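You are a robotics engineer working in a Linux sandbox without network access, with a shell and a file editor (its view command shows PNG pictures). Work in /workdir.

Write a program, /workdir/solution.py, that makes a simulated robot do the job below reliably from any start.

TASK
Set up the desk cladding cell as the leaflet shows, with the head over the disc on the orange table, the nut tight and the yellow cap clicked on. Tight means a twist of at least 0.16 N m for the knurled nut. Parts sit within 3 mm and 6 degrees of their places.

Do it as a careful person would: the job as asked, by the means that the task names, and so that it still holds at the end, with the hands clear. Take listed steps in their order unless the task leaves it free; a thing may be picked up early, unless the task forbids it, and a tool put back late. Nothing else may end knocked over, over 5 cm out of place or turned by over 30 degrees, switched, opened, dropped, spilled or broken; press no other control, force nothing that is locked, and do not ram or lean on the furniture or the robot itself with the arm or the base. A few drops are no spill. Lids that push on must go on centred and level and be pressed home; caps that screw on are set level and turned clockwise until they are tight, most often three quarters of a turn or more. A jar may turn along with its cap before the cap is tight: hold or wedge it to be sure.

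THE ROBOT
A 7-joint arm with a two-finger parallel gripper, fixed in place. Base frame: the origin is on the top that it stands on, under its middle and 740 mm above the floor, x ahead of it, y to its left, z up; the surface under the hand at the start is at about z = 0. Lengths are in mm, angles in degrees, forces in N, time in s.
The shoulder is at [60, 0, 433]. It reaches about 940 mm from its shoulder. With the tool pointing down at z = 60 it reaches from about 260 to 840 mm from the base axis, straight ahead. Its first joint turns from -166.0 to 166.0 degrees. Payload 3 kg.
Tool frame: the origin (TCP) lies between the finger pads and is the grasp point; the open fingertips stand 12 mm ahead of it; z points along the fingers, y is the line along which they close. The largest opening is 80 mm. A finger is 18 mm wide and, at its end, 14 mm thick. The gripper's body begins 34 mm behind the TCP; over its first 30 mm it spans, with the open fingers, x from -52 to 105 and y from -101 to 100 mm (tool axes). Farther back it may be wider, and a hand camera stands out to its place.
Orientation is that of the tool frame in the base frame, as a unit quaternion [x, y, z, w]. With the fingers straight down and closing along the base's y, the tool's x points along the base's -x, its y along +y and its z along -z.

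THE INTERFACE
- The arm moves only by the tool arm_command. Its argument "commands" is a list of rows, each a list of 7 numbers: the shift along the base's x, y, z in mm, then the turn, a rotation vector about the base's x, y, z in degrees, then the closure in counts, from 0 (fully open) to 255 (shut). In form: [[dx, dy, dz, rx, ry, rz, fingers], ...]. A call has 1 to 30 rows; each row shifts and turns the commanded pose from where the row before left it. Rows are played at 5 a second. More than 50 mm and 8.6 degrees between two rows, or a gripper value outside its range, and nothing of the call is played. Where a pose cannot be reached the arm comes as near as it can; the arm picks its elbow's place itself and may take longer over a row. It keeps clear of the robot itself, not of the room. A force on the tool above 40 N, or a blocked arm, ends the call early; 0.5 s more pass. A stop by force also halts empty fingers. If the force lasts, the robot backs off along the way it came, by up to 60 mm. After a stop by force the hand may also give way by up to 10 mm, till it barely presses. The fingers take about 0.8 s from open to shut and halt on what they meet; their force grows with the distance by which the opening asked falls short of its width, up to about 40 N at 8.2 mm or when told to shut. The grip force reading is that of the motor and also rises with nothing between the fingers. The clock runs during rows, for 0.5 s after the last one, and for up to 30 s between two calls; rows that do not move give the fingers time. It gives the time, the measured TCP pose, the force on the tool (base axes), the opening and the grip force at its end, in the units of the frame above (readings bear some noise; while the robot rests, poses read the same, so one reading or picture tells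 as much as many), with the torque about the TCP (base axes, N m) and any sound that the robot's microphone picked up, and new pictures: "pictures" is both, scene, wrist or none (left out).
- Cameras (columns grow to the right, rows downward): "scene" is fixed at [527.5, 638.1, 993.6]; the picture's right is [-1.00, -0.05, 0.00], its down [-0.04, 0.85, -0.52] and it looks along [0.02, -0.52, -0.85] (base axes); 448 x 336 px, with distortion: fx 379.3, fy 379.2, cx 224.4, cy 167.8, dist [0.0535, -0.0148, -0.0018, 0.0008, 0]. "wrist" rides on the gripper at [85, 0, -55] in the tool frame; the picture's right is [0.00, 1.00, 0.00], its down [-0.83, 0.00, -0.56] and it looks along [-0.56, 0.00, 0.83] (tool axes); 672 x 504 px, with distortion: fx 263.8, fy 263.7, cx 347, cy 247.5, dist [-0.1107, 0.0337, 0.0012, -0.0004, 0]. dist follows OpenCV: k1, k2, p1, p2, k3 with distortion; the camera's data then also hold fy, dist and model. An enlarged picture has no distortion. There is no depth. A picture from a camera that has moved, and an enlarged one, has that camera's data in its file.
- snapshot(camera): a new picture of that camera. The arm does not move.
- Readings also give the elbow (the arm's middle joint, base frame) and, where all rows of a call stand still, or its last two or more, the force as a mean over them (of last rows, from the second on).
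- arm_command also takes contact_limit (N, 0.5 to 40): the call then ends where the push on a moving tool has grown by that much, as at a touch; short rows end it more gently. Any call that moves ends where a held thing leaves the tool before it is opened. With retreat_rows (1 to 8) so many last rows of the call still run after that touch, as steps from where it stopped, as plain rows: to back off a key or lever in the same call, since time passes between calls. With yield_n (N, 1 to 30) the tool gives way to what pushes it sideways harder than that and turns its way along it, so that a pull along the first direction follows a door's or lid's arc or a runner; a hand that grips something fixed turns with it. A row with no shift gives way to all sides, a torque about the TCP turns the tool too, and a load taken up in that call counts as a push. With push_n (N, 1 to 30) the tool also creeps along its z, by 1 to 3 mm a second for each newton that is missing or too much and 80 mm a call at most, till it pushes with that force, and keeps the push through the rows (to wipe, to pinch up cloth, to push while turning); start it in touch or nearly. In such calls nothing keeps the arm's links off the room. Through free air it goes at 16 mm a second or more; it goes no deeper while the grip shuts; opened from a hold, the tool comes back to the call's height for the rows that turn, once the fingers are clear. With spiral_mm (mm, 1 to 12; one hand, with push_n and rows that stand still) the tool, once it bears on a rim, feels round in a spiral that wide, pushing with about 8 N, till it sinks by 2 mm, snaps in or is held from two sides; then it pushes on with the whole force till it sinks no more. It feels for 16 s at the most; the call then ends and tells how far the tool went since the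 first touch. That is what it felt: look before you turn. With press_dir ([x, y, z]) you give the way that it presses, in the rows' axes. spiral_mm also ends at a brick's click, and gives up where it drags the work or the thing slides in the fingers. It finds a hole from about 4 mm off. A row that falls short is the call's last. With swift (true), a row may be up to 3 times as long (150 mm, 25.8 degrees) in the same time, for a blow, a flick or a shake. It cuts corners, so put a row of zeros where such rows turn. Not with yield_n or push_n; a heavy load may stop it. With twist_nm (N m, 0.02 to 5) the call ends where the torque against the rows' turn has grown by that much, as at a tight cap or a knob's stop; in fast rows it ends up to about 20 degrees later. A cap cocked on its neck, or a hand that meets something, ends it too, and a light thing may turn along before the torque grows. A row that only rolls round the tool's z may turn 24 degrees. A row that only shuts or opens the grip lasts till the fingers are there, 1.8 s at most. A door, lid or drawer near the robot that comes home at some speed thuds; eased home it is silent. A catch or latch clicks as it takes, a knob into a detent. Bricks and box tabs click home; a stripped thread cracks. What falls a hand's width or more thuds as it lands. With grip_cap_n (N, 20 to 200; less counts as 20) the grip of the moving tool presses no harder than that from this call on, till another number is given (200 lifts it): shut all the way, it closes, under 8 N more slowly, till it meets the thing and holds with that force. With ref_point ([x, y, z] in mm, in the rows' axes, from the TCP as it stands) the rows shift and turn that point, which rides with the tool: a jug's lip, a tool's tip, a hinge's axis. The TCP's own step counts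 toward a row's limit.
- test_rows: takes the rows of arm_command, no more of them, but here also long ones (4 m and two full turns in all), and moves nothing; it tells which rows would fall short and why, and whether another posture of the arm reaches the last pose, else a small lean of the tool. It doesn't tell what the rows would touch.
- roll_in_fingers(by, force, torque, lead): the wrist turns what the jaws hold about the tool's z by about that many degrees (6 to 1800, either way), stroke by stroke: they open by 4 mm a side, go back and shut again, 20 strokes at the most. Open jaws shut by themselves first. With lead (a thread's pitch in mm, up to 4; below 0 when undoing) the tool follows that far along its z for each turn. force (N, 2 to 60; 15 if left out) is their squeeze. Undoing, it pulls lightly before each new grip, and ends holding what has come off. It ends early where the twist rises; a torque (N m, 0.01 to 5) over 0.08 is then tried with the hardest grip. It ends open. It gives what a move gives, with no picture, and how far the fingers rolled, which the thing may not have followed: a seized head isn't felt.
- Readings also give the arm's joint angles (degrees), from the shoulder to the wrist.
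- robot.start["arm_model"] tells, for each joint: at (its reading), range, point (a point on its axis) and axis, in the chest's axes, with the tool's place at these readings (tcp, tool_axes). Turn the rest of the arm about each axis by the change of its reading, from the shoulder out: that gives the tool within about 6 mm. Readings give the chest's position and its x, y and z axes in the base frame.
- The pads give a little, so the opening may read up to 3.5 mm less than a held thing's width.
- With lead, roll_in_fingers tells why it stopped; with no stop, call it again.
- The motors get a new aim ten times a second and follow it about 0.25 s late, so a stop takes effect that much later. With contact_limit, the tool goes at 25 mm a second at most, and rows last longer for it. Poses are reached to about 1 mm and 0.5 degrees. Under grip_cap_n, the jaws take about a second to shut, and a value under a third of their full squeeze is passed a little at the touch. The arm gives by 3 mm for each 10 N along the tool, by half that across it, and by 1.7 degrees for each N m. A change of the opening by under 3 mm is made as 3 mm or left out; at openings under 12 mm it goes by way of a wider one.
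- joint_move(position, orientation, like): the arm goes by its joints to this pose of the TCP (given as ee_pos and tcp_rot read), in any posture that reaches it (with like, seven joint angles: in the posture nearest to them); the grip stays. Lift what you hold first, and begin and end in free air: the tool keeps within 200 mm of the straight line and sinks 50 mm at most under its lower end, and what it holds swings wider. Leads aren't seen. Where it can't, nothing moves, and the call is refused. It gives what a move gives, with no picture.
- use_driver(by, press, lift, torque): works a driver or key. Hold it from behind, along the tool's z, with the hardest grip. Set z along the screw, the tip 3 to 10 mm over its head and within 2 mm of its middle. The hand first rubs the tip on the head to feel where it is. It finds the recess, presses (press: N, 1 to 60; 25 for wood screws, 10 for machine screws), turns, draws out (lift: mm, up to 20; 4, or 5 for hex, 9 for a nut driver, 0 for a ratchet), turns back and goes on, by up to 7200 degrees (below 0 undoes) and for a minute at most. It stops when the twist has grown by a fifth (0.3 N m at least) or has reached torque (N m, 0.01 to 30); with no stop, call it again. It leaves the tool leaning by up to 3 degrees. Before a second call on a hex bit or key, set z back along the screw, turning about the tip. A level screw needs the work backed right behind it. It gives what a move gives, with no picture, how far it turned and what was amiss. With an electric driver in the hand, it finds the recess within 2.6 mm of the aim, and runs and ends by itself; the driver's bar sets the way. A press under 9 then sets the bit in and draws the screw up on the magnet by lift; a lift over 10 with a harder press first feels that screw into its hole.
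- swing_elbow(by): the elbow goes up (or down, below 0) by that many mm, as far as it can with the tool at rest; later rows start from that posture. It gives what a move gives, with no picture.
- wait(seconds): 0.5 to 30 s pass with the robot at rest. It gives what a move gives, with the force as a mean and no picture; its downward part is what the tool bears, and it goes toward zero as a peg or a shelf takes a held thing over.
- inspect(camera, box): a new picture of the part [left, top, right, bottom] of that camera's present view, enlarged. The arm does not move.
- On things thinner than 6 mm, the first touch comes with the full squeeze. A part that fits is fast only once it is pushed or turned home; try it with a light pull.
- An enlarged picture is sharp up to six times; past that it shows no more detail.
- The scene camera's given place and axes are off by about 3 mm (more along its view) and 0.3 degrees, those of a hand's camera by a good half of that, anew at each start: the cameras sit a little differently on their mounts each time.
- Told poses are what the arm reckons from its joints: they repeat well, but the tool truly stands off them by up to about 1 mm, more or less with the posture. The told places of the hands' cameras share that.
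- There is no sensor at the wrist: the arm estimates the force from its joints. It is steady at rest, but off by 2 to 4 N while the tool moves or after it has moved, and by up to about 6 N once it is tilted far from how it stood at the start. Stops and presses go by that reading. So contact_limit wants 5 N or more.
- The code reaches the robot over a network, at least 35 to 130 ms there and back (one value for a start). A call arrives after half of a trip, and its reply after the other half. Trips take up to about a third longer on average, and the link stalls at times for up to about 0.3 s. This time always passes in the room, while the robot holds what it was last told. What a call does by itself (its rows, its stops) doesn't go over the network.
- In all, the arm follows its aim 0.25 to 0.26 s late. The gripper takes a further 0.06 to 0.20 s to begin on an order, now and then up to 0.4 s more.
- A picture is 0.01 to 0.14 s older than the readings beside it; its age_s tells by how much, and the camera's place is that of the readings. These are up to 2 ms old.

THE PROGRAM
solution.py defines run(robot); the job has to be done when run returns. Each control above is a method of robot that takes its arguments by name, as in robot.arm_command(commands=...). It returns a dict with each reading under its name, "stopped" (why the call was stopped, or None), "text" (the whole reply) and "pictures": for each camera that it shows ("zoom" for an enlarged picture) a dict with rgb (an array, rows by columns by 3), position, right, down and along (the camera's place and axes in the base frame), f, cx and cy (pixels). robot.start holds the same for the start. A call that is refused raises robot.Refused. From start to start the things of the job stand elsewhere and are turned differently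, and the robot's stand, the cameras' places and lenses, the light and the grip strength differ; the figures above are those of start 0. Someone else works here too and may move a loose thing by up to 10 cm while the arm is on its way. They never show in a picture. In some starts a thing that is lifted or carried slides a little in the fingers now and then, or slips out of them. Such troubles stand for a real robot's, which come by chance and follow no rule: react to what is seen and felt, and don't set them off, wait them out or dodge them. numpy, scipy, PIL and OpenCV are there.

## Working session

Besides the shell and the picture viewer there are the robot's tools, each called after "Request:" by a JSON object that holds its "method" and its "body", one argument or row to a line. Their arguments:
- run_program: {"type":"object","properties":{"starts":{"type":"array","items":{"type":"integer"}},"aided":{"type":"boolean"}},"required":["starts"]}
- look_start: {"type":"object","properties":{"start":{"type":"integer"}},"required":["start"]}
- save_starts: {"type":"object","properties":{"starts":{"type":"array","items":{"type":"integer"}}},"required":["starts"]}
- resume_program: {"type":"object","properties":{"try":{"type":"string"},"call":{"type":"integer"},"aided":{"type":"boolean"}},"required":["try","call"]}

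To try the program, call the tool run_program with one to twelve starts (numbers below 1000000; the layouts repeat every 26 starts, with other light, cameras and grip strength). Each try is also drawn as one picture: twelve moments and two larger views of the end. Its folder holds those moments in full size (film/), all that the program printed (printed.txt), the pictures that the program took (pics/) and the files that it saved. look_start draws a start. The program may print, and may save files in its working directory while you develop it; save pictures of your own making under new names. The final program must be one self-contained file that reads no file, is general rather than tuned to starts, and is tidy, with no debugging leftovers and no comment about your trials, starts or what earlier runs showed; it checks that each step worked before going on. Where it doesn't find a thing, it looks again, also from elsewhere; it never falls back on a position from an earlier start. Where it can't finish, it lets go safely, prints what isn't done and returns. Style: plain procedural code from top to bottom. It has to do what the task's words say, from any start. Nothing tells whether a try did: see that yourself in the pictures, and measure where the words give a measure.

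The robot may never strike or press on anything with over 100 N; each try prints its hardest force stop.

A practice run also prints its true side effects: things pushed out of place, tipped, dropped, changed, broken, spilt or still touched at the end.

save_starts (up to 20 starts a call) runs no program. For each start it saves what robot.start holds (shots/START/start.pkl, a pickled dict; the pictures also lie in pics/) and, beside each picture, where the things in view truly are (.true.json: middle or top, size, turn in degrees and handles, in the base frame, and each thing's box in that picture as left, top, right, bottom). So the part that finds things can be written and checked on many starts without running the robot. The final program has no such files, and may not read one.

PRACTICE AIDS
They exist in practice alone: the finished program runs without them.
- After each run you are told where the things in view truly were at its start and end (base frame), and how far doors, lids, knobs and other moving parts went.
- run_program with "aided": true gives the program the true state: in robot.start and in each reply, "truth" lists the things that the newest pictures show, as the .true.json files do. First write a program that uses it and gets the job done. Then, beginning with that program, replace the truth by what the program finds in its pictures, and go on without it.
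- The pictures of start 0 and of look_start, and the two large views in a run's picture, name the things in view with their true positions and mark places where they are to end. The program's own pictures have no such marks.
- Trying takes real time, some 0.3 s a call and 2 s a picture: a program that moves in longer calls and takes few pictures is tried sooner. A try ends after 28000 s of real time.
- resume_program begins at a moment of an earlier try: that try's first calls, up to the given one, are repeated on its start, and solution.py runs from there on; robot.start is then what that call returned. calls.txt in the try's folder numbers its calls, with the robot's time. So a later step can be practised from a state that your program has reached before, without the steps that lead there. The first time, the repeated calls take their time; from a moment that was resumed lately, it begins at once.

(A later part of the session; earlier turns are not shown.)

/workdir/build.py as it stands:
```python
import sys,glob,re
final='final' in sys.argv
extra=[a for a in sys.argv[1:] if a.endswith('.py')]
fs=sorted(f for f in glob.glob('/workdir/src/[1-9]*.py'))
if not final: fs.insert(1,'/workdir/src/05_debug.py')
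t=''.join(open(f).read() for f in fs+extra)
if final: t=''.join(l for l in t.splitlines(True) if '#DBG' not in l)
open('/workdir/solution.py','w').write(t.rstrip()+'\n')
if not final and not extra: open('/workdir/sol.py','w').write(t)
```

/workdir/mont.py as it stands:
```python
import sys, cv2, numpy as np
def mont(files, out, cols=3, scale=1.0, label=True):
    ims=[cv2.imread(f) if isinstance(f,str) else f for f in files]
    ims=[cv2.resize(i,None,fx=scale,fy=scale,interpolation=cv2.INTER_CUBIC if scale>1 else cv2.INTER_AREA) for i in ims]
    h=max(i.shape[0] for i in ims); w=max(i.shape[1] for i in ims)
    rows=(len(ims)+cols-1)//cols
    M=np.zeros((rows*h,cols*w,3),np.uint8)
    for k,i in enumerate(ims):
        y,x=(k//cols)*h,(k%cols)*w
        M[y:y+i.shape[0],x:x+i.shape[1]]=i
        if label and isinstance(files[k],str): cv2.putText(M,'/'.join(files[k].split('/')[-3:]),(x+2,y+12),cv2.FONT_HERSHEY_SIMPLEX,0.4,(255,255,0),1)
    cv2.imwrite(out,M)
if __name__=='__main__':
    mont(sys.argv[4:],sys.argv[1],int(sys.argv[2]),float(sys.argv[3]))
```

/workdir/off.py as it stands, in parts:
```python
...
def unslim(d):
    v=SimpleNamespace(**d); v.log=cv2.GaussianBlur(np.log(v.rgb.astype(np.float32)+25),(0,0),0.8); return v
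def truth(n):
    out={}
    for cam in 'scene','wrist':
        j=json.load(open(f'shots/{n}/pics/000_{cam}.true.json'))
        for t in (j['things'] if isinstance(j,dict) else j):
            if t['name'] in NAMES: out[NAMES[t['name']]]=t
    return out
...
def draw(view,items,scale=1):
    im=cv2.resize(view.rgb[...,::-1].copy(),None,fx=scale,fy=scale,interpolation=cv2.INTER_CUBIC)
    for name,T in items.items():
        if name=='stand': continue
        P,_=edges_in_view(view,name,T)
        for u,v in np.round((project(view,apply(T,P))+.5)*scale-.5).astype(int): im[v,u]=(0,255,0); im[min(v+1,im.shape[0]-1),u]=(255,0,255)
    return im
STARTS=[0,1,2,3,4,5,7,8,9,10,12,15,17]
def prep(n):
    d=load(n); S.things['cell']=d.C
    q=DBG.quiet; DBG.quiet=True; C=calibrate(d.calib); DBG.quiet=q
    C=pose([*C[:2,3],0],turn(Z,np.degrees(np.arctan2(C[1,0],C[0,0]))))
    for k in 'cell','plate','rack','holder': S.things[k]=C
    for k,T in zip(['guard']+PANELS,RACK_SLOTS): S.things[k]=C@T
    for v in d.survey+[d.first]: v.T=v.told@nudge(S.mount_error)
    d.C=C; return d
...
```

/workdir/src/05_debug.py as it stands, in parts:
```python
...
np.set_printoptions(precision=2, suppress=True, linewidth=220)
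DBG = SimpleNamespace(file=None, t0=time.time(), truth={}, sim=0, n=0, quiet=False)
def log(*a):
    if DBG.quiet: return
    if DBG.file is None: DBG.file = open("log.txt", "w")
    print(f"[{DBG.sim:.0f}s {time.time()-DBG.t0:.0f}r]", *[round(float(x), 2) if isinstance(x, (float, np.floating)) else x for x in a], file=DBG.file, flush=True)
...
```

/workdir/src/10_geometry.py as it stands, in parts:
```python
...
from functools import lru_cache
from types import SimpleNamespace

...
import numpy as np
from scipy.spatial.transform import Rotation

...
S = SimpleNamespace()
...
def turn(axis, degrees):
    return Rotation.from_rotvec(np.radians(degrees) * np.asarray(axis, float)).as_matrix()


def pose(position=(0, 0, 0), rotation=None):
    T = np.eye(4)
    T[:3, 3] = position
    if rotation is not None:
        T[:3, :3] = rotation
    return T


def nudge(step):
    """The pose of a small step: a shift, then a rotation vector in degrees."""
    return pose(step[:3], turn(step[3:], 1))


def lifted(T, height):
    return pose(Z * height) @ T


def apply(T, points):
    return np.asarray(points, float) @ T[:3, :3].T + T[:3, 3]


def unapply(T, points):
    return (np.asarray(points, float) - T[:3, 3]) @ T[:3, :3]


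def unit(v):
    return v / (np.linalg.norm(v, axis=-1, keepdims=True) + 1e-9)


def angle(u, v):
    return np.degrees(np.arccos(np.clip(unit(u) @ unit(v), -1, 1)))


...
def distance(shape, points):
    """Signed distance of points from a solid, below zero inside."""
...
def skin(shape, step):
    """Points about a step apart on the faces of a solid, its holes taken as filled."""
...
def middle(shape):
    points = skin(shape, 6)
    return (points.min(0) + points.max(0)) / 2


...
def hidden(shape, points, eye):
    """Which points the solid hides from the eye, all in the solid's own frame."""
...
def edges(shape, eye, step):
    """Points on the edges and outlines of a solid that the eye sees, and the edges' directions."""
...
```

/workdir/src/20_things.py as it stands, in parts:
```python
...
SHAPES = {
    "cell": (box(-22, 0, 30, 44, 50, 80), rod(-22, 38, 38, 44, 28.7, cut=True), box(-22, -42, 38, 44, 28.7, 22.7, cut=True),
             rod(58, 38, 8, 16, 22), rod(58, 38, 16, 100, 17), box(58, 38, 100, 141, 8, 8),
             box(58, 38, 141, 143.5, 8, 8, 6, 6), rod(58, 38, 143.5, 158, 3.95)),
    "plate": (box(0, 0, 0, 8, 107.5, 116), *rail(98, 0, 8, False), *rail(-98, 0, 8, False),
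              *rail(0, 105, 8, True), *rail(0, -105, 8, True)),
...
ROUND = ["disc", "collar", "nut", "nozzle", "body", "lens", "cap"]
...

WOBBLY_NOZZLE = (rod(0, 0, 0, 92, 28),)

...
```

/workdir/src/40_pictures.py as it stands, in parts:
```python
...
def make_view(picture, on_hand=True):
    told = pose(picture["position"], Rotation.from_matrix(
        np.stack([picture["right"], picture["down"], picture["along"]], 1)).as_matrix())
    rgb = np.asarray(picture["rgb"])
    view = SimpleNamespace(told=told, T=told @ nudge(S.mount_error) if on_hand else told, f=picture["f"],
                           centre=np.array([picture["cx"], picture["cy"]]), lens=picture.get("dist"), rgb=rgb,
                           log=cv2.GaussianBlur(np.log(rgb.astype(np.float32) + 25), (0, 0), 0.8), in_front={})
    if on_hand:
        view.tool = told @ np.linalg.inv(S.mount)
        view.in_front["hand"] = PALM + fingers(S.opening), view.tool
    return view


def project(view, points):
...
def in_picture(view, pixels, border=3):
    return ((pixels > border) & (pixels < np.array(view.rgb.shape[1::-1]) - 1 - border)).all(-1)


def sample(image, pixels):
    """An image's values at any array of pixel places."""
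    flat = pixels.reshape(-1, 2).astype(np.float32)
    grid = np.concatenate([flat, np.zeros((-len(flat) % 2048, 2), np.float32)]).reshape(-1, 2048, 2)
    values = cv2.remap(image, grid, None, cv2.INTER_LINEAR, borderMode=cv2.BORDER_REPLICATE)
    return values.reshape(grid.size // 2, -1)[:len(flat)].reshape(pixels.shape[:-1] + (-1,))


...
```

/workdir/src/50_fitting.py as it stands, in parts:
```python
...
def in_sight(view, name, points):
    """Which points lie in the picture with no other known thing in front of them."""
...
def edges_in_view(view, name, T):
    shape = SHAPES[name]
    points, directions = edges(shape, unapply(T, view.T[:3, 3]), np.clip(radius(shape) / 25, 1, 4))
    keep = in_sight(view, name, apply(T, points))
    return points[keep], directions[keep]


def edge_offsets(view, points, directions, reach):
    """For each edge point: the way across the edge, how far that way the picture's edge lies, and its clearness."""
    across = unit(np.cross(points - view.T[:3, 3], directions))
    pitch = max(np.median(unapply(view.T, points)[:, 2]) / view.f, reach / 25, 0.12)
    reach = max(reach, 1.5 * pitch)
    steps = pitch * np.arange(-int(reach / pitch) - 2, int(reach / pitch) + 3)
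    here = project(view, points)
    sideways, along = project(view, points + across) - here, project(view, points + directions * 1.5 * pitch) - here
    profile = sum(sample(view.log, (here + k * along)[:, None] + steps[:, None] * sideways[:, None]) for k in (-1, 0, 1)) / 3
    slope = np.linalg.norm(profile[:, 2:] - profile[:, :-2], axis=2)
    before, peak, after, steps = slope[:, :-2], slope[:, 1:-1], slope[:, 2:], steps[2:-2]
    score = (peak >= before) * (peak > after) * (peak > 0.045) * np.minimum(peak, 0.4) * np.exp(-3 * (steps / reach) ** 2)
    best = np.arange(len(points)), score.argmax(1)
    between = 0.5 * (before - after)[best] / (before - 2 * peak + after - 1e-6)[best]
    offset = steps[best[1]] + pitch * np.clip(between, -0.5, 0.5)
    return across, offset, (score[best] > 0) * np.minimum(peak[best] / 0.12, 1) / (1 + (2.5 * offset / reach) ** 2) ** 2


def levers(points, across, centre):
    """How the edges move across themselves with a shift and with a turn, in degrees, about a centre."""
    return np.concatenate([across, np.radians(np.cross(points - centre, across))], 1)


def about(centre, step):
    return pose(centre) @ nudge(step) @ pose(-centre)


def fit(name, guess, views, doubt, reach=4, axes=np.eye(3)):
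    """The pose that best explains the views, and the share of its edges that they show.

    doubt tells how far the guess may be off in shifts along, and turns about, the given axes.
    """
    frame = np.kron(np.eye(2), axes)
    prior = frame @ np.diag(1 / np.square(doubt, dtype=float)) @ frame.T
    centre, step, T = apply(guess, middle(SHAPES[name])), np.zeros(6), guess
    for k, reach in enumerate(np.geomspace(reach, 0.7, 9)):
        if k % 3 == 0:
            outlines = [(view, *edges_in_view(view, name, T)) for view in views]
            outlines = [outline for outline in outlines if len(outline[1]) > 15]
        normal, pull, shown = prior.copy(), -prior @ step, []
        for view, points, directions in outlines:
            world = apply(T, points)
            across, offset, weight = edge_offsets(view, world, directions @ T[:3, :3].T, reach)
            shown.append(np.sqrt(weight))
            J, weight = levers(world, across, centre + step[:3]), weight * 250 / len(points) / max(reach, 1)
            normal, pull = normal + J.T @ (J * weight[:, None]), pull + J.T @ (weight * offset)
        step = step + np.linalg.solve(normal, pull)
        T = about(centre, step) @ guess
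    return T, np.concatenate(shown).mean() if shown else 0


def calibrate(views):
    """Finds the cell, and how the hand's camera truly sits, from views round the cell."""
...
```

```bash
cd /workdir && python3 - <<'EOF'
p='src/50_fitting.py'; t=open(p).read()
t=t[:t.index('def fit(name')]+'''def fit(name, guess, views, doubt, reach=4, axes=np.eye(3), slack=0.15, mount_doubt=0.001):
    """The pose T that best explains the views, with the share and the surplus length of edges that they confirm.

    doubt tells how far the guess may be off in shifts along, and turns about, the given axes. Each view's
    camera may be off by the slack, and all of them alike by mount_doubt; that error is given too.
    """
    frame = np.kron(np.eye(2), axes)
    camera_doubt = np.repeat([slack, slack / 10] * len(views) + [mount_doubt, mount_doubt / 10], 3)
    prior = block_diag(np.diag(camera_doubt ** -2.0), frame @ np.diag(np.asarray(doubt, float) ** -2) @ frame.T)
    centre, steps, T = apply(guess, middle(SHAPES[name])), np.zeros((len(views) + 2, 6)), guess
    views = [SimpleNamespace(**vars(view), first=view.T) for view in views]
    for k, reach in enumerate(np.geomspace(reach, 0.7, 9 if reach < 7 else 15)):
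        if k % 3 == 0:
            outlines = [edges_in_view(view, name, T) for view in views]
        normal, pull, shown = prior.copy(), -prior @ steps.ravel(), []
        for i, (view, (points, directions)) in enumerate(zip(views, outlines)):
            if len(points) > 20:
                world = apply(T, points)
                across, offset, weight = edge_offsets(view, world, directions @ T[:3, :3].T, reach)
                shown.append(np.sqrt(weight))
                J = np.zeros((len(points), len(steps), 6))
                J[:, i] = J[:, -2] = -levers(unapply(view.T, world), across @ view.T[:3, :3], 0)
                J[:, -1] = levers(world, across, centre + steps[-1, :3])
                J, weight = J.reshape(len(points), -1), 2 * weight / max(reach, 1)
                normal, pull = normal + J.T @ (J * weight[:, None]), pull + J.T @ (weight * offset)
        steps += np.linalg.solve(normal, pull).reshape(-1, 6)
        T = about(centre, steps[-1]) @ guess
        for view, step in zip(views, steps):
            view.T = view.first @ nudge(step + steps[-2])
    shown = np.concatenate(shown + [np.zeros(5)])
    return SimpleNamespace(T=T, share=shown.mean(), surplus=(shown - 0.45).sum(), mount_error=steps[-2])


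def tint(values):
    """Redness and blueness of logarithmic colours."""
    return values[..., 0] - values[..., 1], values[..., 2] - values[..., 1]


def colour_fits(name, T, views):
    """Whether the views show the part's colour where it would stand."""
    shape, colours = SHAPES[name], []
    surface = skin(shape, 4)[np.abs(distance(shape, skin(shape, 4))) < 0.2]
    for view in views:
        points = apply(T, surface[~hidden(shape, surface, unapply(T, view.T[:3, 3]))])
        points = points[in_sight(view, name, points)]
        if len(points):
            colours.append(sample(view.log, project(view, points)) - view.level)
    if not colours:
        return False
    colour = np.median(np.concatenate(colours), 0)
    log("      colour", name, np.array([*tint(colour), colour.mean()])) if DBG.colour else 0  #DBG
    return all(low <= value <= high for value, (low, high) in zip([*tint(colour), colour.mean()], COLOURS[name]))


# ---------------------------------------------------------------- searching

def resting(name, rotation, spot=(0, 0)):
    """The pose of a part that lies on the desk, turned so, with its middle over a spot."""
    centre = rotation @ middle(SHAPES[name])
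    return pose([spot[0] - centre[0], spot[1] - centre[1], -(skin(SHAPES[name], 2) @ rotation[2]).min()], rotation)


def flattened(view, height):
    """The picture as if it all lay at one height and were seen from above, 2 mm to the pixel; and each pixel's place."""
    eye, ahead = view.T[:3, 3], view.T[:3, :3] @ [*((np.array(view.rgb.shape[1::-1]) / 2 - view.centre) / view.f), 1]
    centre = eye + ahead * (eye[2] - height) / max(-ahead[2], 0.5)
    span = np.arange(-1, 1, 2 / min(eye[2], 700)) * min(eye[2], 700)
    places = np.stack(np.broadcast_arrays(centre[0] + span, centre[1] + span[:, None], height), -1)
    pixels = project(view, places)
    inside = in_picture(view, pixels) & (unapply(view.T, places)[..., 2] > 0)
    blur = max(0.7 * view.f / (eye[2] - height), 0.3)
    return sample(cv2.GaussianBlur(view.log, (0, 0), blur), pixels), inside, places


def doubled(x, y):
    """A direction with its angle doubled, so that both senses of an edge count alike."""
    return np.stack([x * x - y * y, 2 * x * y], -1)


def likely_poses(name, view, stance, floor):
    """Poses, with their scores, at which the upper edges of a thing in this stance match the picture."""
    shape, base = SHAPES[name], stance if name == "cell" else lifted(stance, floor)
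    points, directions = edges(shape, unapply(base, Z * 1e5), 1.5)
    points, directions = apply(base, points), directions @ base[:3, :3].T
    height = np.percentile(points[:, 2], 60)
    keep = (np.abs(points[:, 2] - height) < 14) & (np.abs(directions[:, 2]) < 0.7)
    flat, inside, places = flattened(view, height)
    field = doubled(cv2.Scharr(flat, -1, 0, 1) / 32, -cv2.Scharr(flat, -1, 1, 0) / 32).sum(2) * inside[..., None]
    field = cv2.GaussianBlur(field / (np.linalg.norm(field, axis=2, keepdims=True) + 0.06 ** 2), (0, 0), 0.6)
    half = int(np.linalg.norm(points[keep, :2], axis=1).max() / 2) + 2
    yaws = [0] if name in ROUND and abs(base[2, 2]) > 0.99 else np.linspace(0, 360, 24 + half, endpoint=False)
    scores = []
    for yaw in yaws:
        at, way = points[keep] @ turn(Z, yaw).T / 2 + half + 0.5, directions[keep] @ turn(Z, yaw).T
        pattern = np.zeros((2 * half + 1, 2 * half + 1, 2), np.float32)
        np.add.at(pattern, (at[:, 1].astype(int), at[:, 0].astype(int)), doubled(way[:, 0], way[:, 1]) / keep.sum())
        scores.append(cv2.matchTemplate(field, pattern, cv2.TM_CCORR))
    best, which = np.max(scores, 0), np.argmax(scores, 0)
    rows, columns = np.nonzero((best > 0.2) & (best == cv2.dilate(best, np.ones((7, 7)))))
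    spots = places[rows + half, columns + half]
    free = in_sight(view, name, spots)
    return [(best[r, c], pose([*spot[:2], 0], turn(Z, yaws[which[r, c]])) @ base)
            for r, c, spot in zip(rows[free], columns[free], spots[free])]


def clashes(name, T):
    points = apply(T, skin(SHAPES[name], 8))
    return any((distance(SHAPES[other], unapply(pose_of_other, points)) < -1.5).mean() > 0.3
               for other, pose_of_other in S.things.items() if other not in (name, S.held))


def fit_loose(name, guess, views, reach=5):
    """Fits a part that rests on something; it is taken to be level unless the views clearly tell otherwise."""
    free = fit(name, guess, views, [8, 8, 8, 8, 8, 8], reach, slack=0.7)
    for rest in RESTS[name]:
        up = turn(rest, 1)[2]
        actual = free.T[2, :3] if name not in ROUND else [np.hypot(*free.T[2, :2]) * np.sign(up[0]), 0, free.T[2, 2]]
        if angle(up, np.array(actual)) < 8:
            pass
    return free


def search(name, views, floor=0):
    """The best fit of a part anywhere in the views, or None."""
    found = []
    for rest in RESTS[name]:
        stance = resting(name, turn(rest, 1))
        hits = sorted(((score, T, view) for view in views for score, T in likely_poses(name, view, stance, floor)),
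                      key=lambda hit: -hit[0])
        tried = []
        for score, T, view in hits[:60]:
            if len(tried) < 4 and all(np.abs(T - old).max() > 5 or abs(T[0, 0] - old[0, 0]) + abs(T[1, 0] - old[1, 0]) > 1 for old in tried):
                if not clashes(name, T) and colour_fits(name, T, [view]):
                    tried.append(T)
                    T = fit(name, T, [view], [5, 5, 2, 4, 4, 8]).T
                    result = fit(name, T, views, [8, 8, 8, 6, 6, 8], 6, slack=0.7)
                    log("   cand", name, rest, round(score, 2), apply(result.T, middle(SHAPES[name])), "tilt", round(angle(result.T[:3, 2], Z)), round(result.share, 2), round(result.surplus), colour_fits(name, result.T, views))  #DBG
                    if result.share > 0.5 and colour_fits(name, result.T, views) and not clashes(name, result.T):
                        found.append(result)
        if any(result.share > 0.7 for result in found):
            break
    return max(found, key=lambda result: result.surplus, default=None)
'''
open(p,'w').write(t)
p='src/10_geometry.py'; t=open(p).read()
t=t.replace("from scipy.spatial.transform","from scipy.linalg import block_diag\nfrom scipy.spatial.transform")
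open(p,'w').write(t)
p='src/05_debug.py'; t=open(p).read()
t=t.replace("quiet=False)","quiet=False, colour=False)")
open(p,'w').write(t)
p='src/40_pictures.py'; t=open(p).read()
t=t.replace("""    if on_hand:
        view.tool""","""    view.level = np.percentile(view.log.mean(2), 75)
    if on_hand:
        view.tool""")
open(p,'w').write(t)
p='src/20_things.py'; t=open(p).read()
t=t.replace("WOBBLY_NOZZLE =",'''# The ways a part can rest on the desk, as rotation vectors; upright comes first.
UPRIGHT, ON_SIDE, ON_END, ON_HEAD = (0, 0, 0), (0, 90, 0), (90, 0, 0), (0, 180, 0)
RESTS = {"disc": [UPRIGHT], "block": [UPRIGHT, ON_HEAD, ON_SIDE, ON_END], "collar": [UPRIGHT, ON_SIDE],
         "arm": [UPRIGHT, ON_SIDE], "nut": [UPRIGHT, ON_SIDE], "nozzle": [UPRIGHT, (0, 77.3, 0), ON_HEAD],
         "body": [UPRIGHT, ON_SIDE, ON_HEAD], "lens": [UPRIGHT, ON_SIDE, ON_HEAD], "cap": [UPRIGHT, ON_SIDE, ON_HEAD]}

# Bounds of redness, blueness and brightness against the picture's own, in logarithms.
ANY = -9, 9
COLOURS = {"disc": ((-0.05, 0.25), (-0.25, 0.05), ANY), "block": ((-0.13, 0.15), (-0.2, 0.1), (-1.1, 9)),
           "collar": ((-0.15, 0.08), (-0.08, 0.14), (-0.85, 9)), "arm": ((0.2, 9), (-0.15, 0.25), ANY),
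           "nut": ((-0.05, 0.3), (-0.9, -0.1), ANY), "nozzle": ((0.07, 0.5), (-0.5, 0), ANY),
           "body": ((-9, -0.08), (0.17, 9), ANY), "lens": ((-0.18, 0.15), (-0.1, 0.22), (-9, -0.45)),
           "cap": ((-0.05, 0.28), (-9, -0.3), ANY)}

WOBBLY_NOZZLE =''')
open(p,'w').write(t)
p='off.py'; t=open(p).read()
t=t.replace("(0,0),0.8); return v","(0,0),0.8); v.level=np.percentile(v.log.mean(2),75); return v")
t=t.replace("q=DBG.quiet; DBG.quiet=True; C=calibrate(d.calib); DBG.quiet=q","r=fit('cell',d.C,d.calib,[20,20,.3,.3,.3,5],12,mount_doubt=2.5); C=r.T; S.mount_error=r.mount_error")
t+='''
def add_leaflet(d):
    rs=[fit('leaflet',d.C@pose([218,y,0],turn(Y,27)),d.survey+[d.first],[15,30,.1,.1,.1,5],15,slack=.7) for y in (280,320,360)]
    r=max(rs,key=lambda r:r.surplus); S.things['leaflet']=r.T
    return r
'''
open(p,'w').write(t)
EOF
python3 build.py
cat > t2.py <<'EOF'
from off import *
import mont
for n in [int(a) for a in sys.argv[1:]] or STARTS:
    d=prep(n); r=add_leaflet(d); print('== start',n,'leaflet',round(r.share,2),(np.linalg.inv(d.C)@r.T)[:3,3])
    for name in ['arm','body','nozzle','cap','nut','lens','disc','block','collar']:
        t=time.time(); r=search(name,d.survey)
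        if r is None: print(name,'NOT FOUND'); continue
        S.things[name]=r.T; tr=d.truth.get(name)
        print(name,'err',apply(r.T,middle(SHAPES[name]))-tr['centre'] if tr else None,'tilt',round(angle(r.T[:3,2],Z),1),tr and tr['tilt'],'share',round(r.share,2),round(r.surplus),'dt',round(time.time()-t,1))
    mont.mont([draw(v,S.things) for v in d.survey],f'tmp/s{n}.png',3)
EOF
python3 t2.py 5
```

```text
== start 5 leaflet 0.18 [220.63 367.71   0.  ]
[0s 18r]    cand arm (0, 0, 0) 0.76 [284.19 588.97   6.55] tilt 1 0.65 226 True
[0s 18r]    cand arm (0, 0, 0) 0.49 [369.94 583.61   9.46] tilt 6 0.18 -191 True
[0s 19r]    cand arm (0, 0, 0) 0.39 [280.66 431.77  11.49] tilt 2 0.2 -382 False
[0s 20r]    cand arm (0, 0, 0) 0.33 [323.69 629.03   9.99] tilt 1 0.31 -139 True
[0s 33r]    cand arm (0, 90, 0) 0.86 [224.8  229.69  20.65] tilt 80 0.48 17 False
[0s 33r]    cand arm (0, 90, 0) 0.86 [221.29 268.01  22.23] tilt 89 0.35 -74 False
arm err [ 0.19 -0.03 -4.45] tilt 1.0 0 share 0.65 226 dt 33.0
[0s 36r]    cand body (0, 0, 0) 0.81 [ 84.91 431.79  18.45] tilt 1 0.64 222 True
[0s 48r]    cand body (0, 90, 0) 0.6 [ 85.32 435.36  23.55] tilt 90 0.24 -222 True
[0s 49r]    cand body (0, 90, 0) 0.59 [ 88.04 431.83  22.81] tilt 92 0.25 -229 True
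[0s 49r]    cand body (0, 90, 0) 0.58 [ 84.41 424.4   20.29] tilt 87 0.2 -282 True
[0s 49r]    cand body (0, 90, 0) 0.55 [ 88.21 436.56  21.75] tilt 89 0.21 -262 True
[0s 51r]    cand body (0, 180, 0) 0.72 [ 85.36 431.95  28.54] tilt 178 0.47 28 True
body err [-1.09 -0.21 -5.55] tilt 1.2 0 share 0.64 222 dt 16.6
[0s 53r]    cand nozzle (0, 0, 0) 0.45 [369.87 312.49  43.26] tilt 2 0.23 -138 False
[0s 53r]    cand nozzle (0, 0, 0) 0.43 [361.94 719.06  41.02] tilt 3 0.28 -53 False
[0s 54r]    cand nozzle (0, 0, 0) 0.42 [305.61 430.17  42.54] tilt 1 0.17 -284 True
[0s 54r]    cand nozzle (0, 0, 0) 0.4 [504.23 463.97  42.93] tilt 2 0.36 -46 True
[0s 65r]    cand nozzle (0, 77.3, 0) 0.43 [360.64 311.72  15.45] tilt 77 0.29 -90 True
[0s 66r]    cand nozzle (0, 77.3, 0) 0.42 [305.7  425.36  13.25] tilt 87 0.26 -272 True
[0s 67r]    cand nozzle (0, 77.3, 0) 0.42 [363.57 319.3   14.04] tilt 77 0.3 -82 True
[0s 67r]    cand nozzle (0, 77.3, 0) 0.41 [362.18 308.8   15.32] tilt 72 0.27 -107 False
[0s 69r]    cand nozzle (0, 180, 0) 0.5 [348.59 431.38  42.16] tilt 173 0.21 -307 True
[0s 69r]    cand nozzle (0, 180, 0) 0.43 [322.12 420.42  43.88] tilt 177 0.22 -314 True
[0s 70r]    cand nozzle (0, 180, 0) 0.38 [360.9  719.06  42.31] tilt 178 0.35 -56 True
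[0s 70r]    cand nozzle (0, 180, 0) 0.36 [337.08 716.56  41.38] tilt 179 0.26 -107 True
nozzle NOT FOUND
[0s 71r]    cand cap (0, 0, 0) 0.87 [265.69 528.07   4.74] tilt 13 0.52 61 True
[0s 72r]    cand cap (0, 0, 0) 0.61 [161.56 410.69   7.05] tilt 15 0.26 -176 True
[0s 72r]    cand cap (0, 0, 0) 0.58 [159.81 402.85   5.63] tilt 12 0.27 -168 True
[0s 78r]    cand cap (0, 90, 0) 0.63 [264.75 528.52   6.84] tilt 95 0.34 -90 True
[0s 79r]    cand cap (0, 90, 0) 0.6 [265.25 527.29   7.41] tilt 91 0.3 -119 True
[0s 81r]    cand cap (0, 180, 0) 0.79 [267.45 528.69   3.97] tilt 162 0.37 -63 True
[0s 81r]    cand cap (0, 180, 0) 0.57 [156.5  412.36   8.06] tilt 171 0.24 -163 True
[0s 81r]    cand cap (0, 180, 0) 0.56 [158.65 401.04   4.71] tilt 174 0.23 -172 True
[0s 82r]    cand cap (0, 180, 0) 0.42 [155.66 407.45   6.68] tilt 177 0.24 -170 True
cap err [-0.31  0.07 -3.26] tilt 13.4 0 share 0.52 61 dt 11.5
[0s 83r]    cand nut (0, 0, 0) 0.86 [159.24 407.02   4.13] tilt 4 0.62 140 True
[0s 83r]    cand nut (0, 0, 0) 0.42 [347.7  422.63   8.12] tilt 3 0.31 -136 True
[0s 84r]    cand nut (0, 0, 0) 0.33 [518.89 477.46   7.11] tilt 13 0.32 -65 False
[0s 91r]    cand nut (0, 90, 0) 0.5 [301.44 328.81  12.04] tilt 80 0.38 -38 False
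[0s 92r]    cand nut (0, 90, 0) 0.5 [261.76 327.76   9.89] tilt 87 0.38 -31 False
nut err [ 0.24 -0.98 -3.87] tilt 4.0 0 share 0.62 140 dt 10.3
[0s 93r]    cand lens (0, 0, 0) 0.81 [526.21 284.51   6.92] tilt 0 0.76 179 True
[0s 93r]    cand lens (0, 0, 0) 0.41 [325.3  713.03  25.57] tilt 5 0.2 -137 False
[0s 94r]    cand lens (0, 0, 0) 0.38 [350.19 446.22  20.33] tilt 7 0.17 -394 True
[0s 94r]    cand lens (0, 0, 0) 0.35 [409.61 442.57  21.85] tilt 4 0.1 -327 True
lens err [  3.21  -2.49 -15.08] tilt 0.5 0 share 0.76 179 dt 2.3
[0s 95r]    cand disc (0, 0, 0) 0.73 [348.1  721.41   7.53] tilt 2 0.7 121 True
[0s 96r]    cand disc (0, 0, 0) 0.65 [ 86.93 433.46   7.85] tilt 8 0.23 -142 False
[0s 96r]    cand disc (0, 0, 0) 0.61 [334.02 591.93  10.69] tilt 7 0.23 -141 False
[0s 96r]    cand disc (0, 0, 0) 0.6 [405.36 570.61   9.52] tilt 2 0.36 -17 True
disc err [-0.9   0.41 -1.47] tilt 1.9 0 share 0.7 121 dt 1.9
[0s 108r]    cand block (0, 0, 0) 0.43 [250.75 420.26   9.03] tilt 1 0.56 232 True
[0s 109r]    cand block (0, 0, 0) 0.37 [397.21  57.55   6.16] tilt 1 0.42 -17 True
[0s 109r]    cand block (0, 0, 0) 0.36 [250.8  420.32   9.13] tilt 1 0.56 225 True
[0s 110r]    cand block (0, 0, 0) 0.34 [519.34 291.99  10.8 ] tilt 6 0.12 -276 True
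[0s 122r]    cand block (0, 180, 0) 0.65 [251.   420.35   8.61] tilt 179 0.6 176 True
[0s 123r]    cand block (0, 180, 0) 0.6 [377.66 238.86  10.74] tilt 179 0.43 -7 False
[0s 123r]    cand block (0, 180, 0) 0.57 [ 86.74 432.14  12.46] tilt 177 0.17 -209 False
[0s 123r]    cand block (0, 180, 0) 0.56 [542.75 590.35  13.96] tilt 161 0.62 37 False
[0s 134r]    cand block (0, 90, 0) 0.74 [114.71 185.02  19.21] tilt 88 0.21 -229 True
[0s 135r]    cand block (0, 90, 0) 0.68 [243.61 365.84  19.31] tilt 84 0.21 -431 True
[0s 136r]    cand block (0, 90, 0) 0.66 [375.39  91.46  16.33] tilt 105 0.66 179 True
[0s 136r]    cand block (0, 90, 0) 0.66 [371.64 366.6   20.14] tilt 93 0.26 -204 True
[0s 142r]    cand block (90, 0, 0) 0.99 [258.11 335.14  29.09] tilt 88 0.27 -217 False
[0s 143r]    cand block (90, 0, 0) 0.99 [257.85 358.54  28.12] tilt 90 0.24 -295 True
[0s 144r]    cand block (90, 0, 0) 0.99 [353.63 335.11  27.57] tilt 89 0.26 -212 False
[0s 144r]    cand block (90, 0, 0) 0.99 [352.72 358.18  28.28] tilt 90 0.24 -258 True
block err [-0.25 -0.74 -2.97] tilt 0.9 0 share 0.56 232 dt 48.2
[0s 145r]    cand collar (0, 0, 0) 0.83 [160.11 403.69   9.57] tilt 7 0.21 -266 False
[0s 146r]    cand collar (0, 0, 0) 0.8 [419.17 654.47   3.1 ] tilt 3 0.62 95 True
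[0s 146r]    cand collar (0, 0, 0) 0.8 [160.27 415.23  10.54] tilt 3 0.14 -351 True
[0s 146r]    cand collar (0, 0, 0) 0.79 [160.53 406.6   10.92] tilt 9 0.24 -237 True
[0s 152r]    cand collar (0, 90, 0) 0.62 [103.7  195.91  20.29] tilt 101 0.17 -168 False
[0s 152r]    cand collar (0, 90, 0) 0.54 [501.81 433.28  16.87] tilt 90 0.47 19 True
[0s 153r]    cand collar (0, 90, 0) 0.53 [209.56 356.26  15.33] tilt 87 0.26 -216 True
[0s 153r]    cand collar (0, 90, 0) 0.51 [250.87  90.59  10.91] tilt 74 0.66 150 True
collar err [-168.13 -563.41   -0.09] tilt 74.1 0 share 0.66 150 dt 8.7
```

```bash
cd /workdir && python3 - <<'EOF'
p='src/50_fitting.py'; t=open(p).read()
t=t.replace('''    profile = sum(sample(view.log, (here + k * along)[:, None] + steps[:, None] * sideways[:, None]) for k in (-1, 0, 1)) / 3
    slope = np.linalg.norm(profile[:, 2:] - profile[:, :-2], axis=2)
''','''    profile = sum(sample(view.soft, (here + k * along)[:, None] + steps[:, None] * sideways[:, None]) for k in (-1, 0, 1))
    slope = np.linalg.norm(profile[:, 2:] - profile[:, :-2], axis=2) / profile.mean((1, 2))[:, None]
''')
t=t.replace("sample(view.log, project(view, points)) - view.level","np.log(sample(view.soft, project(view, points)) / view.level)")
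a=t.index('def flattened'); b=t.index('def doubled')
t=t[:a]+t[b:]
t=t[:t.index('def likely_poses')]+'''def uncovered(view, without):
    """A mask of the picture's pixels in which no known thing stands."""
    mask = np.pad(np.ones(np.subtract(view.rgb.shape[:2], 8), np.float32), 4)
    solids = {name: (SHAPES[name], T) for name, T in S.things.items() if name not in without}
    for shape, T in {**solids, **view.in_front}.values():
        for piece in shape:
            points = apply(T, skin((piece[:-1] + (False,),), 12))
            points = points[unapply(view.T, points)[:, 2] > 0.3 * np.linalg.norm(points - view.T[:3, 3], axis=1)]
            if len(points):
                cv2.fillConvexPoly(mask, cv2.convexHull(project(view, points).astype(np.int32)), 0)
    return cv2.erode(mask, np.ones((5, 5)))


def edge_map(views, masks, places):
    """The edges that the views show on a level grid of places, as complex numbers."""
    total, weights = 0, 1e-6
    for view, mask in zip(views, masks):
        pixels, rays = project(view, places), unit(view.T[:3, 3] - places)
        blur = 0.7 * view.f / (view.T[2, 3] - places[0, 0, 2])
        flat = np.log(sample(cv2.GaussianBlur(view.soft, (0, 0), blur), pixels))
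        field = ((cv2.Scharr(flat, -1, 0, 1) - 1j * cv2.Scharr(flat, -1, 1, 0)) ** 2).sum(2) / 32 ** 2
        weight = sample(mask, pixels)[..., 0] * (rays @ view.T[:3, 2] < 0) * rays[..., 2] ** 10
        total, weights = total + weight * field / (np.abs(field) + 0.06 ** 2), weights + weight
    return gaussian_filter(total / weights, 0.6).astype(np.complex64)


def likely_poses(name, stance, views, masks, spot, spread):
    """Poses round a spot at which the upper edges of a thing in this stance match the views, the best first."""
    points, directions = edges(SHAPES[name], unapply(stance, Z * 1e5), 1.5)
    points, directions = apply(stance, points), directions @ stance[:3, :3].T
    height = np.percentile(points[:, 2], 60)
    keep = (np.abs(points[:, 2] - height) < 14) & (np.abs(directions[:, 2]) < 0.7)
    points, directions = points[keep] @ [1, 1j, 0], directions[keep] @ [1, 1j, 0]
    span = np.arange(-spread, spread, 2.0)
    places = np.stack(np.broadcast_arrays(spot[0] + span, spot[1] + span[:, None], height), -1)
    spectrum = fft2(edge_map(views, masks, places))
    standing = name in ROUND and abs(stance[2, 2]) > 0.99
    yaws = np.linspace(0, 360, 1 if standing else 24 + int(np.abs(points).max()), endpoint=False)
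    scores = []
    for spin in np.exp(1j * np.radians(yaws)):
        pattern, at = np.zeros(spectrum.shape, np.complex64), np.round(points * spin / 2)
        np.add.at(pattern, (at.imag.astype(int), at.real.astype(int)), (directions * spin) ** 2 / len(points))
        scores.append(ifft2(spectrum * fft2(pattern).conj()).real)
    best, which = np.max(scores, 0), np.argmax(scores, 0)
    peaks = np.argwhere((best > 0.2) & (best == cv2.dilate(best, np.ones((7, 7)))))
    peaks = sorted(map(tuple, peaks), key=lambda peak: -best[peak])
    DBG.scores = [best[peak] for peak in peaks]  #DBG
    return [pose(places[peak] * [1, 1, 0], turn(Z, yaws[which[peak]])) @ stance for peak in peaks[:30]]


def clashes(name, T):
    points = apply(T, skin(SHAPES[name], 8))
    return any((distance(SHAPES[other], unapply(place, points)) < -1.5).mean() > 0.3
               for other, place in S.things.items() if other not in (name, S.held))


def search(name, views, spot, spread, floor=0, under=("holder",)):
    """The best fit of a part anywhere round a spot, or None. It may lie on the things named as under it."""
    found, masks = [], [uncovered(view, (name, *under)) for view in views]
    for rest in RESTS[name] + LEANING.get(name, []):
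        guesses = likely_poses(name, lifted(resting(name, turn(rest, 1)), floor), views, masks, spot, spread)
        guesses = (T for T in guesses if colour_fits(name, T, views) and not clashes(name, T))
        for T in islice(guesses, 3):
            lean = 0.3 if rest == UPRIGHT else 5
            result = fit(name, T, views, [8, 8, 1 + lean, lean, lean, 8], 5, slack=0.7)
            log("   cand", name, rest, apply(result.T, middle(SHAPES[name])), "tilt", round(angle(result.T[:3, 2], Z)), round(result.share, 2), round(result.surplus), np.array(DBG.scores[:3]))  #DBG
            if result.share > 0.45 and colour_fits(name, result.T, views):
                found.append(result)
        if any(result.share > 0.62 for result in found):
            break
    return max(found, key=lambda result: result.surplus, default=None)
'''
a=t.index('def doubled'); b=t.index('def uncovered')
t=t[:a]+t[b:]
open(p,'w').write(t)
p='src/10_geometry.py'; t=open(p).read()
t=t.replace("from scipy.linalg import block_diag\n","from scipy.fft import fft2, ifft2\nfrom scipy.linalg import block_diag\nfrom scipy.ndimage import gaussian_filter\n").replace("from types","from itertools import islice\nfrom types")
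open(p,'w').write(t)
p='src/40_pictures.py'; t=open(p).read()
t=t.replace("log=cv2.GaussianBlur(np.log(rgb.astype(np.float32) + 25), (0, 0), 0.8)","soft=cv2.GaussianBlur(rgb.astype(np.float32) + 20, (0, 0), 0.8)").replace("view.log.mean(2)","view.soft.mean(2)")
open(p,'w').write(t)
p='src/20_things.py'; t=open(p).read()
t=t.replace("\n# Bounds of redness","LEANING = {\"nozzle\": [(0, 90, 0), (0, 102, 0)]}\n\n# Bounds of redness")
open(p,'w').write(t)
p='off.py'; t=open(p).read()
t=t.replace("v.log=cv2.GaussianBlur(np.log(v.rgb.astype(np.float32)+25),(0,0),0.8); v.level=np.percentile(v.log.mean(2),75)","v.soft=cv2.GaussianBlur(v.rgb.astype(np.float32)+20,(0,0),0.8); v.level=np.percentile(v.soft.mean(2),75)")
open(p,'w').write(t)
p='t2.py'; t=open(p).read()
t=t.replace("search(name,d.survey)","search(name,d.survey,apply(d.C,[-20,190,0]),432)")
open(p,'w').write(t)
EOF
python3 build.py; python3 t2.py 5 | cut -c1-150
```

```text
== start 5 leaflet 0.17 [219.77 366.05  -0.  ]
[0s 3r]    cand arm (0, 0, 0) [284.15 588.79   9.09] tilt 0 0.69 272 [0.83 0.4  0.36]
[0s 4r]    cand arm (0, 0, 0) [364.16 587.75  10.15] tilt 0 0.38 -55 [0.83 0.4  0.36]
[0s 4r]    cand arm (0, 0, 0) [324.62 628.81  10.67] tilt 0 0.29 -158 [0.83 0.4  0.36]
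arm err [ 0.15 -0.21 -1.91] tilt 0.3 0 share 0.69 272 dt 2.3
[0s 4r]    cand body (0, 0, 0) [ 85.15 431.9   20.88] tilt 0 0.63 213 [0.81 0.65 0.42]
body err [-0.85 -0.1  -3.12] tilt 0.5 0 share 0.63 213 dt 1.1
[0s 6r]    cand nozzle (0, 0, 0) [502.27 470.25  42.46] tilt 0 0.27 -83 [0.63 0.63 0.44]
[0s 6r]    cand nozzle (0, 0, 0) [353.67 429.83  42.63] tilt 0 0.15 -333 [0.63 0.63 0.44]
[0s 7r]    cand nozzle (0, 0, 0) [504.01 480.28  42.74] tilt 0 0.26 -90 [0.63 0.63 0.44]
[0s 8r]    cand nozzle (0, 77.3, 0) [305.59 425.49  14.32] tilt 82 0.23 -305 [0.41 0.4  0.4 ]
[0s 9r]    cand nozzle (0, 77.3, 0) [259.69 428.49  13.53] tilt 78 0.21 -325 [0.41 0.4  0.4 ]
[0s 9r]    cand nozzle (0, 77.3, 0) [330.29 428.1   13.91] tilt 77 0.2 -352 [0.41 0.4  0.4 ]
[0s 10r]    cand nozzle (0, 180, 0) [346.71 428.55  40.21] tilt 178 0.17 -374 [0.79 0.6  0.53]
[0s 11r]    cand nozzle (0, 180, 0) [330.25 428.54  43.02] tilt 179 0.18 -370 [0.79 0.6  0.53]
[0s 11r]    cand nozzle (0, 180, 0) [269.53 410.52  43.97] tilt 178 0.23 -321 [0.79 0.6  0.53]
[0s 12r]    cand nozzle (0, 90, 0) [304.27 425.55  22.26] tilt 96 0.41 -52 [0.47 0.42 0.32]
[0s 12r]    cand nozzle (0, 90, 0) [315.86 425.81  21.08] tilt 91 0.21 -344 [0.47 0.42 0.32]
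[0s 13r]    cand nozzle (0, 90, 0) [263.2  427.26  19.32] tilt 90 0.2 -351 [0.47 0.42 0.32]
[0s 13r]    cand nozzle (0, 102, 0) [303.31 425.79  26.28] tilt 102 0.54 115 [0.39 0.38 0.35]
[0s 14r]    cand nozzle (0, 102, 0) [315.79 427.9   29.73] tilt 101 0.24 -270 [0.39 0.38 0.35]
[0s 14r]    cand nozzle (0, 102, 0) [325.5  430.11  28.75] tilt 100 0.25 -251 [0.39 0.38 0.35]
nozzle err [ 0.31 -0.21 -1.72] tilt 101.6 101 share 0.54 115 dt 9.0
[0s 14r]    cand cap (0, 0, 0) [265.16 527.72   6.11] tilt 0 0.53 77 [0.83 0.6  0.55]
[0s 15r]    cand cap (0, 0, 0) [160.04 402.35   7.51] tilt 0 0.21 -223 [0.83 0.6  0.55]
[0s 16r]    cand cap (0, 90, 0) [265.66 527.27   6.66] tilt 91 0.33 -100 [0.53 0.52 0.49]
[0s 16r]    cand cap (0, 90, 0) [161.38 403.86   7.73] tilt 100 0.35 -89 [0.53 0.52 0.49]
[0s 17r]    cand cap (0, 180, 0) [265.44 527.67   4.53] tilt 172 0.48 21 [0.71 0.48 0.48]
[0s 17r]    cand cap (0, 180, 0) [158.62 405.16   7.91] tilt 176 0.15 -239 [0.71 0.48 0.48]
cap err [-0.84 -0.28 -1.89] tilt 0.1 0 share 0.53 77 dt 3.4
[0s 18r]    cand nut (0, 0, 0) [159.36 407.62   6.88] tilt 0 0.63 151 [0.85 0.67 0.64]
[0s 18r]    cand nut (0, 0, 0) [270.62 528.05   7.8 ] tilt 0 0.23 -166 [0.85 0.67 0.64]
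[0s 18r]    cand nut (0, 0, 0) [356.03 735.08   7.15] tilt 0 0.22 -91 [0.85 0.67 0.64]
nut err [ 0.36 -0.38 -1.12] tilt 0.1 0 share 0.63 151 dt 0.8
[0s 18r]    cand lens (0, 0, 0) [523.87 285.3   17.55] tilt 0 0.71 146 [0.76 0.44 0.32]
[0s 19r]    cand lens (0, 0, 0) [360.92 723.63  22.34] tilt 0 0.29 -89 [0.76 0.44 0.32]
[0s 19r]    cand lens (0, 0, 0) [352.48 730.4   21.57] tilt 0 0.32 -74 [0.76 0.44 0.32]
lens err [ 0.87 -1.7  -4.45] tilt 0.3 0 share 0.71 146 dt 0.7
[0s 19r]    cand disc (0, 0, 0) [348.18 721.21   8.16] tilt 0 0.61 80 [0.7  0.47 0.42]
[0s 19r]    cand disc (0, 0, 0) [ 87.21 432.51   8.47] tilt 0 0.23 -143 [0.7  0.47 0.42]
[0s 19r]    cand disc (0, 0, 0) [523.59 290.59   9.68] tilt 0 0.14 -145 [0.7  0.47 0.42]
disc err [-0.82  0.21 -0.84] tilt 0.2 0 share 0.61 80 dt 0.6
[0s 21r]    cand block (0, 0, 0) [250.74 420.41  10.54] tilt 0 0.59 259 [0.43 0.27 0.25]
[0s 21r]    cand block (0, 0, 0) [226.78 423.76  11.01] tilt 0 0.31 -277 [0.43 0.27 0.25]
[0s 22r]    cand block (0, 0, 0) [411.81 566.85  11.88] tilt 0 0.28 -64 [0.43 0.27 0.25]
[0s 23r]    cand block (0, 180, 0) [251.11 420.36   9.45] tilt 179 0.62 192 [0.58 0.4  0.37]
[0s 23r]    cand block (0, 180, 0) [406.04 577.63  10.25] tilt 176 0.43 -7 [0.58 0.4  0.37]
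[0s 24r]    cand block (0, 180, 0) [467.42 486.79  13.28] tilt 173 0.51 41 [0.58 0.4  0.37]
block err [-0.26 -0.59 -1.46] tilt 0.4 0 share 0.59 259 dt 4.3
[0s 24r]    cand collar (0, 0, 0) [418.67 653.35  10.25] tilt 0 0.63 117 [0.76 0.52 0.48]
[0s 25r]    cand collar (0, 0, 0) [409.81 425.73   9.02] tilt 0 0.27 -143 [0.76 0.52 0.48]
[0s 25r]    cand collar (0, 0, 0) [412.21 547.06  11.63] tilt 0 0.37 -19 [0.76 0.52 0.48]
collar err [-0.33 -0.65 -0.75] tilt 0.3 0 share 0.63 117 dt 1.1
```

View /workdir/tmp/s5.png

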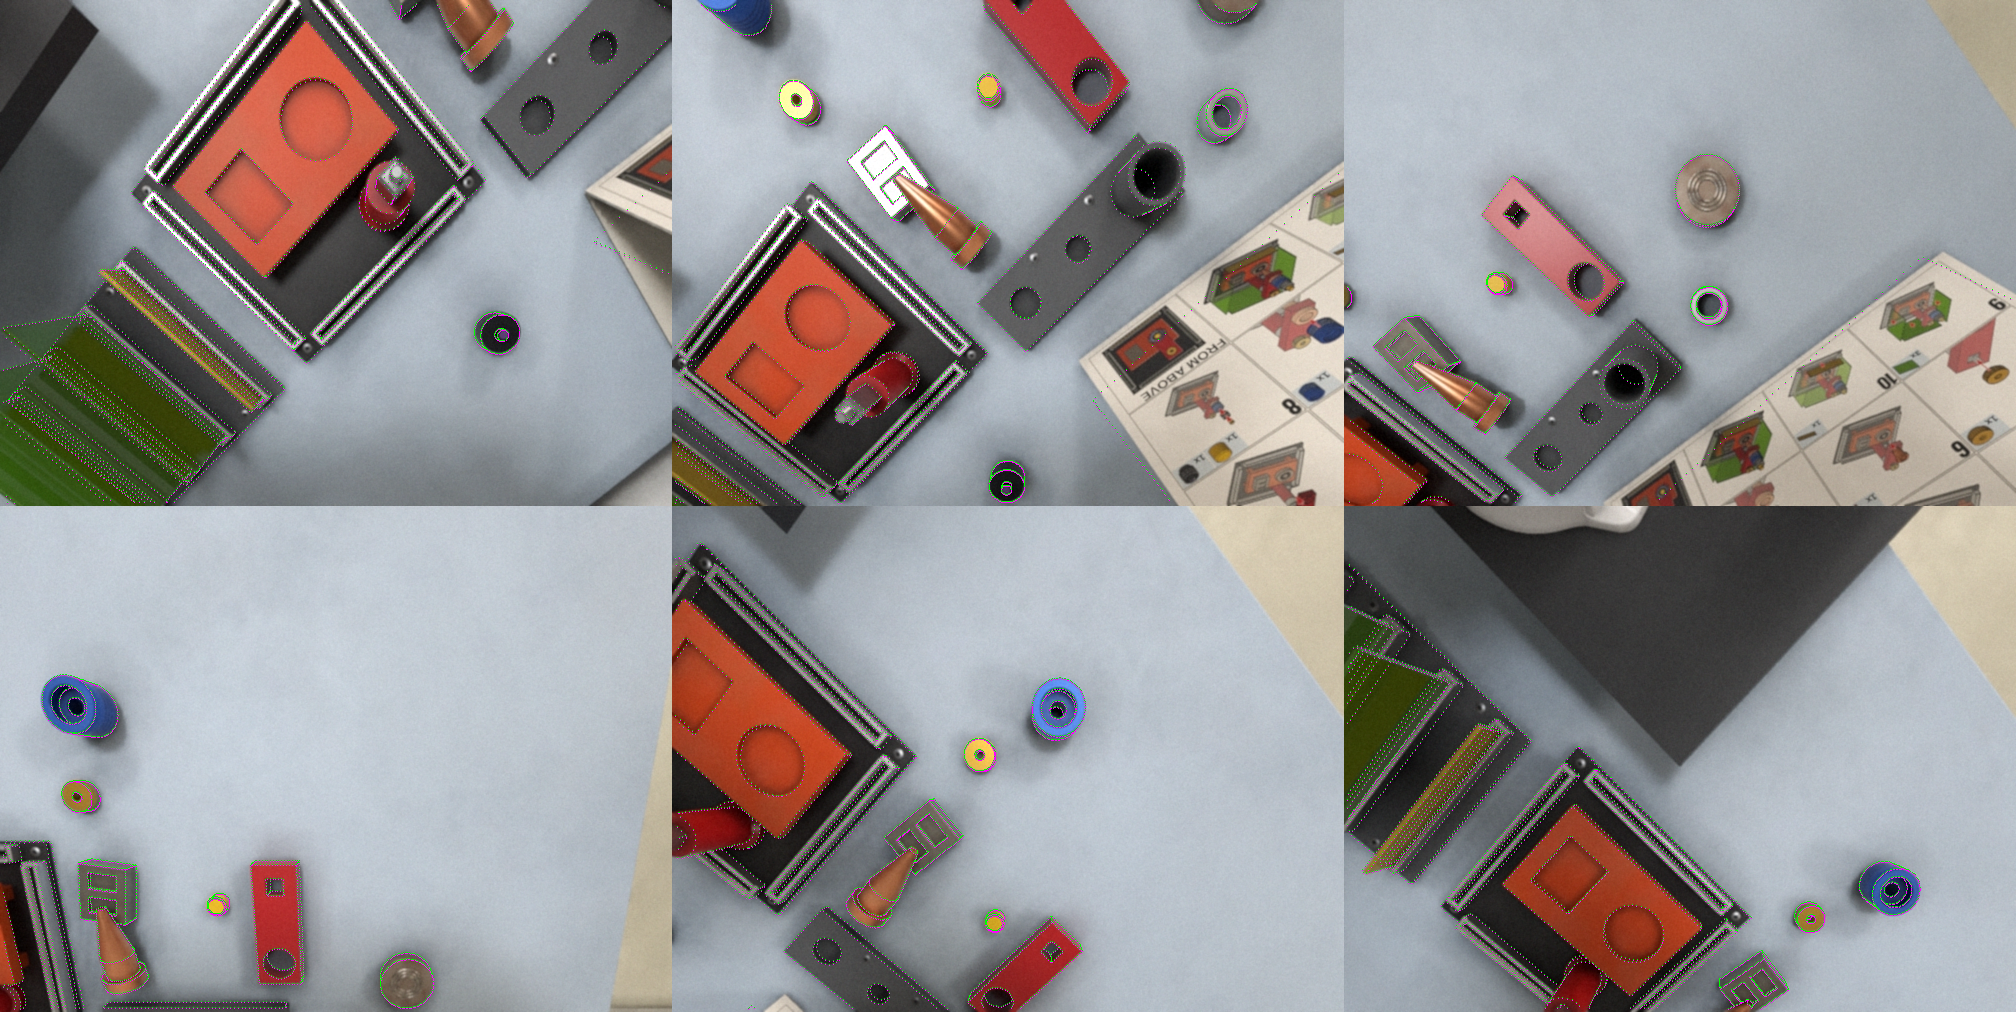

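```bash
cd /workdir && cat > t3.py <<'EOF'
from off import *
import mont
ims=[]
for n in (5,0,7,17):
    d=prep(n)
    # rectify onto the leaning plane
    L=d.C@pose([218,320,0],turn(Y,27))
    u,v=np.meshgrid(np.arange(300,-300,-1.),np.arange(380,-40,-1.))
    P=apply(L,np.stack([0*u,u,v],-1)); im=sample(d.first.rgb,project(d.first,P))[...,::-1].copy()
    im[380,:]=(0,0,255); im[380-297,:]=(0,0,255); im[:,90]=im[:,510]=(0,0,255); ims.append(im)
    print(n,[ (t['centre'],t['size'],t['tilt'], unapply(d.C,t['centre']).round()) for k,t in d.truth.items() if k=='leaflet'])
mont.mont(ims,'tmp/m.png',2)
d=prep(5)
def back(v,px):
    r=v.T[:3,:3]@[*((np.array(px)-v.centre)/v.f),1]; return unapply(d.C,v.T[:3,3]-r*v.T[2,3]/r[2])
print(back(d.survey[1],(408,358)),back(d.survey[0],(585,189)),back(d.survey[2],(598,254)))
EOF
python3 t3.py
```

```text
5 []
0 []
7 []
17 []
[177.63 176.65   0.  ] [177.59 176.8    0.  ] [232.43 591.04   0.  ]
```

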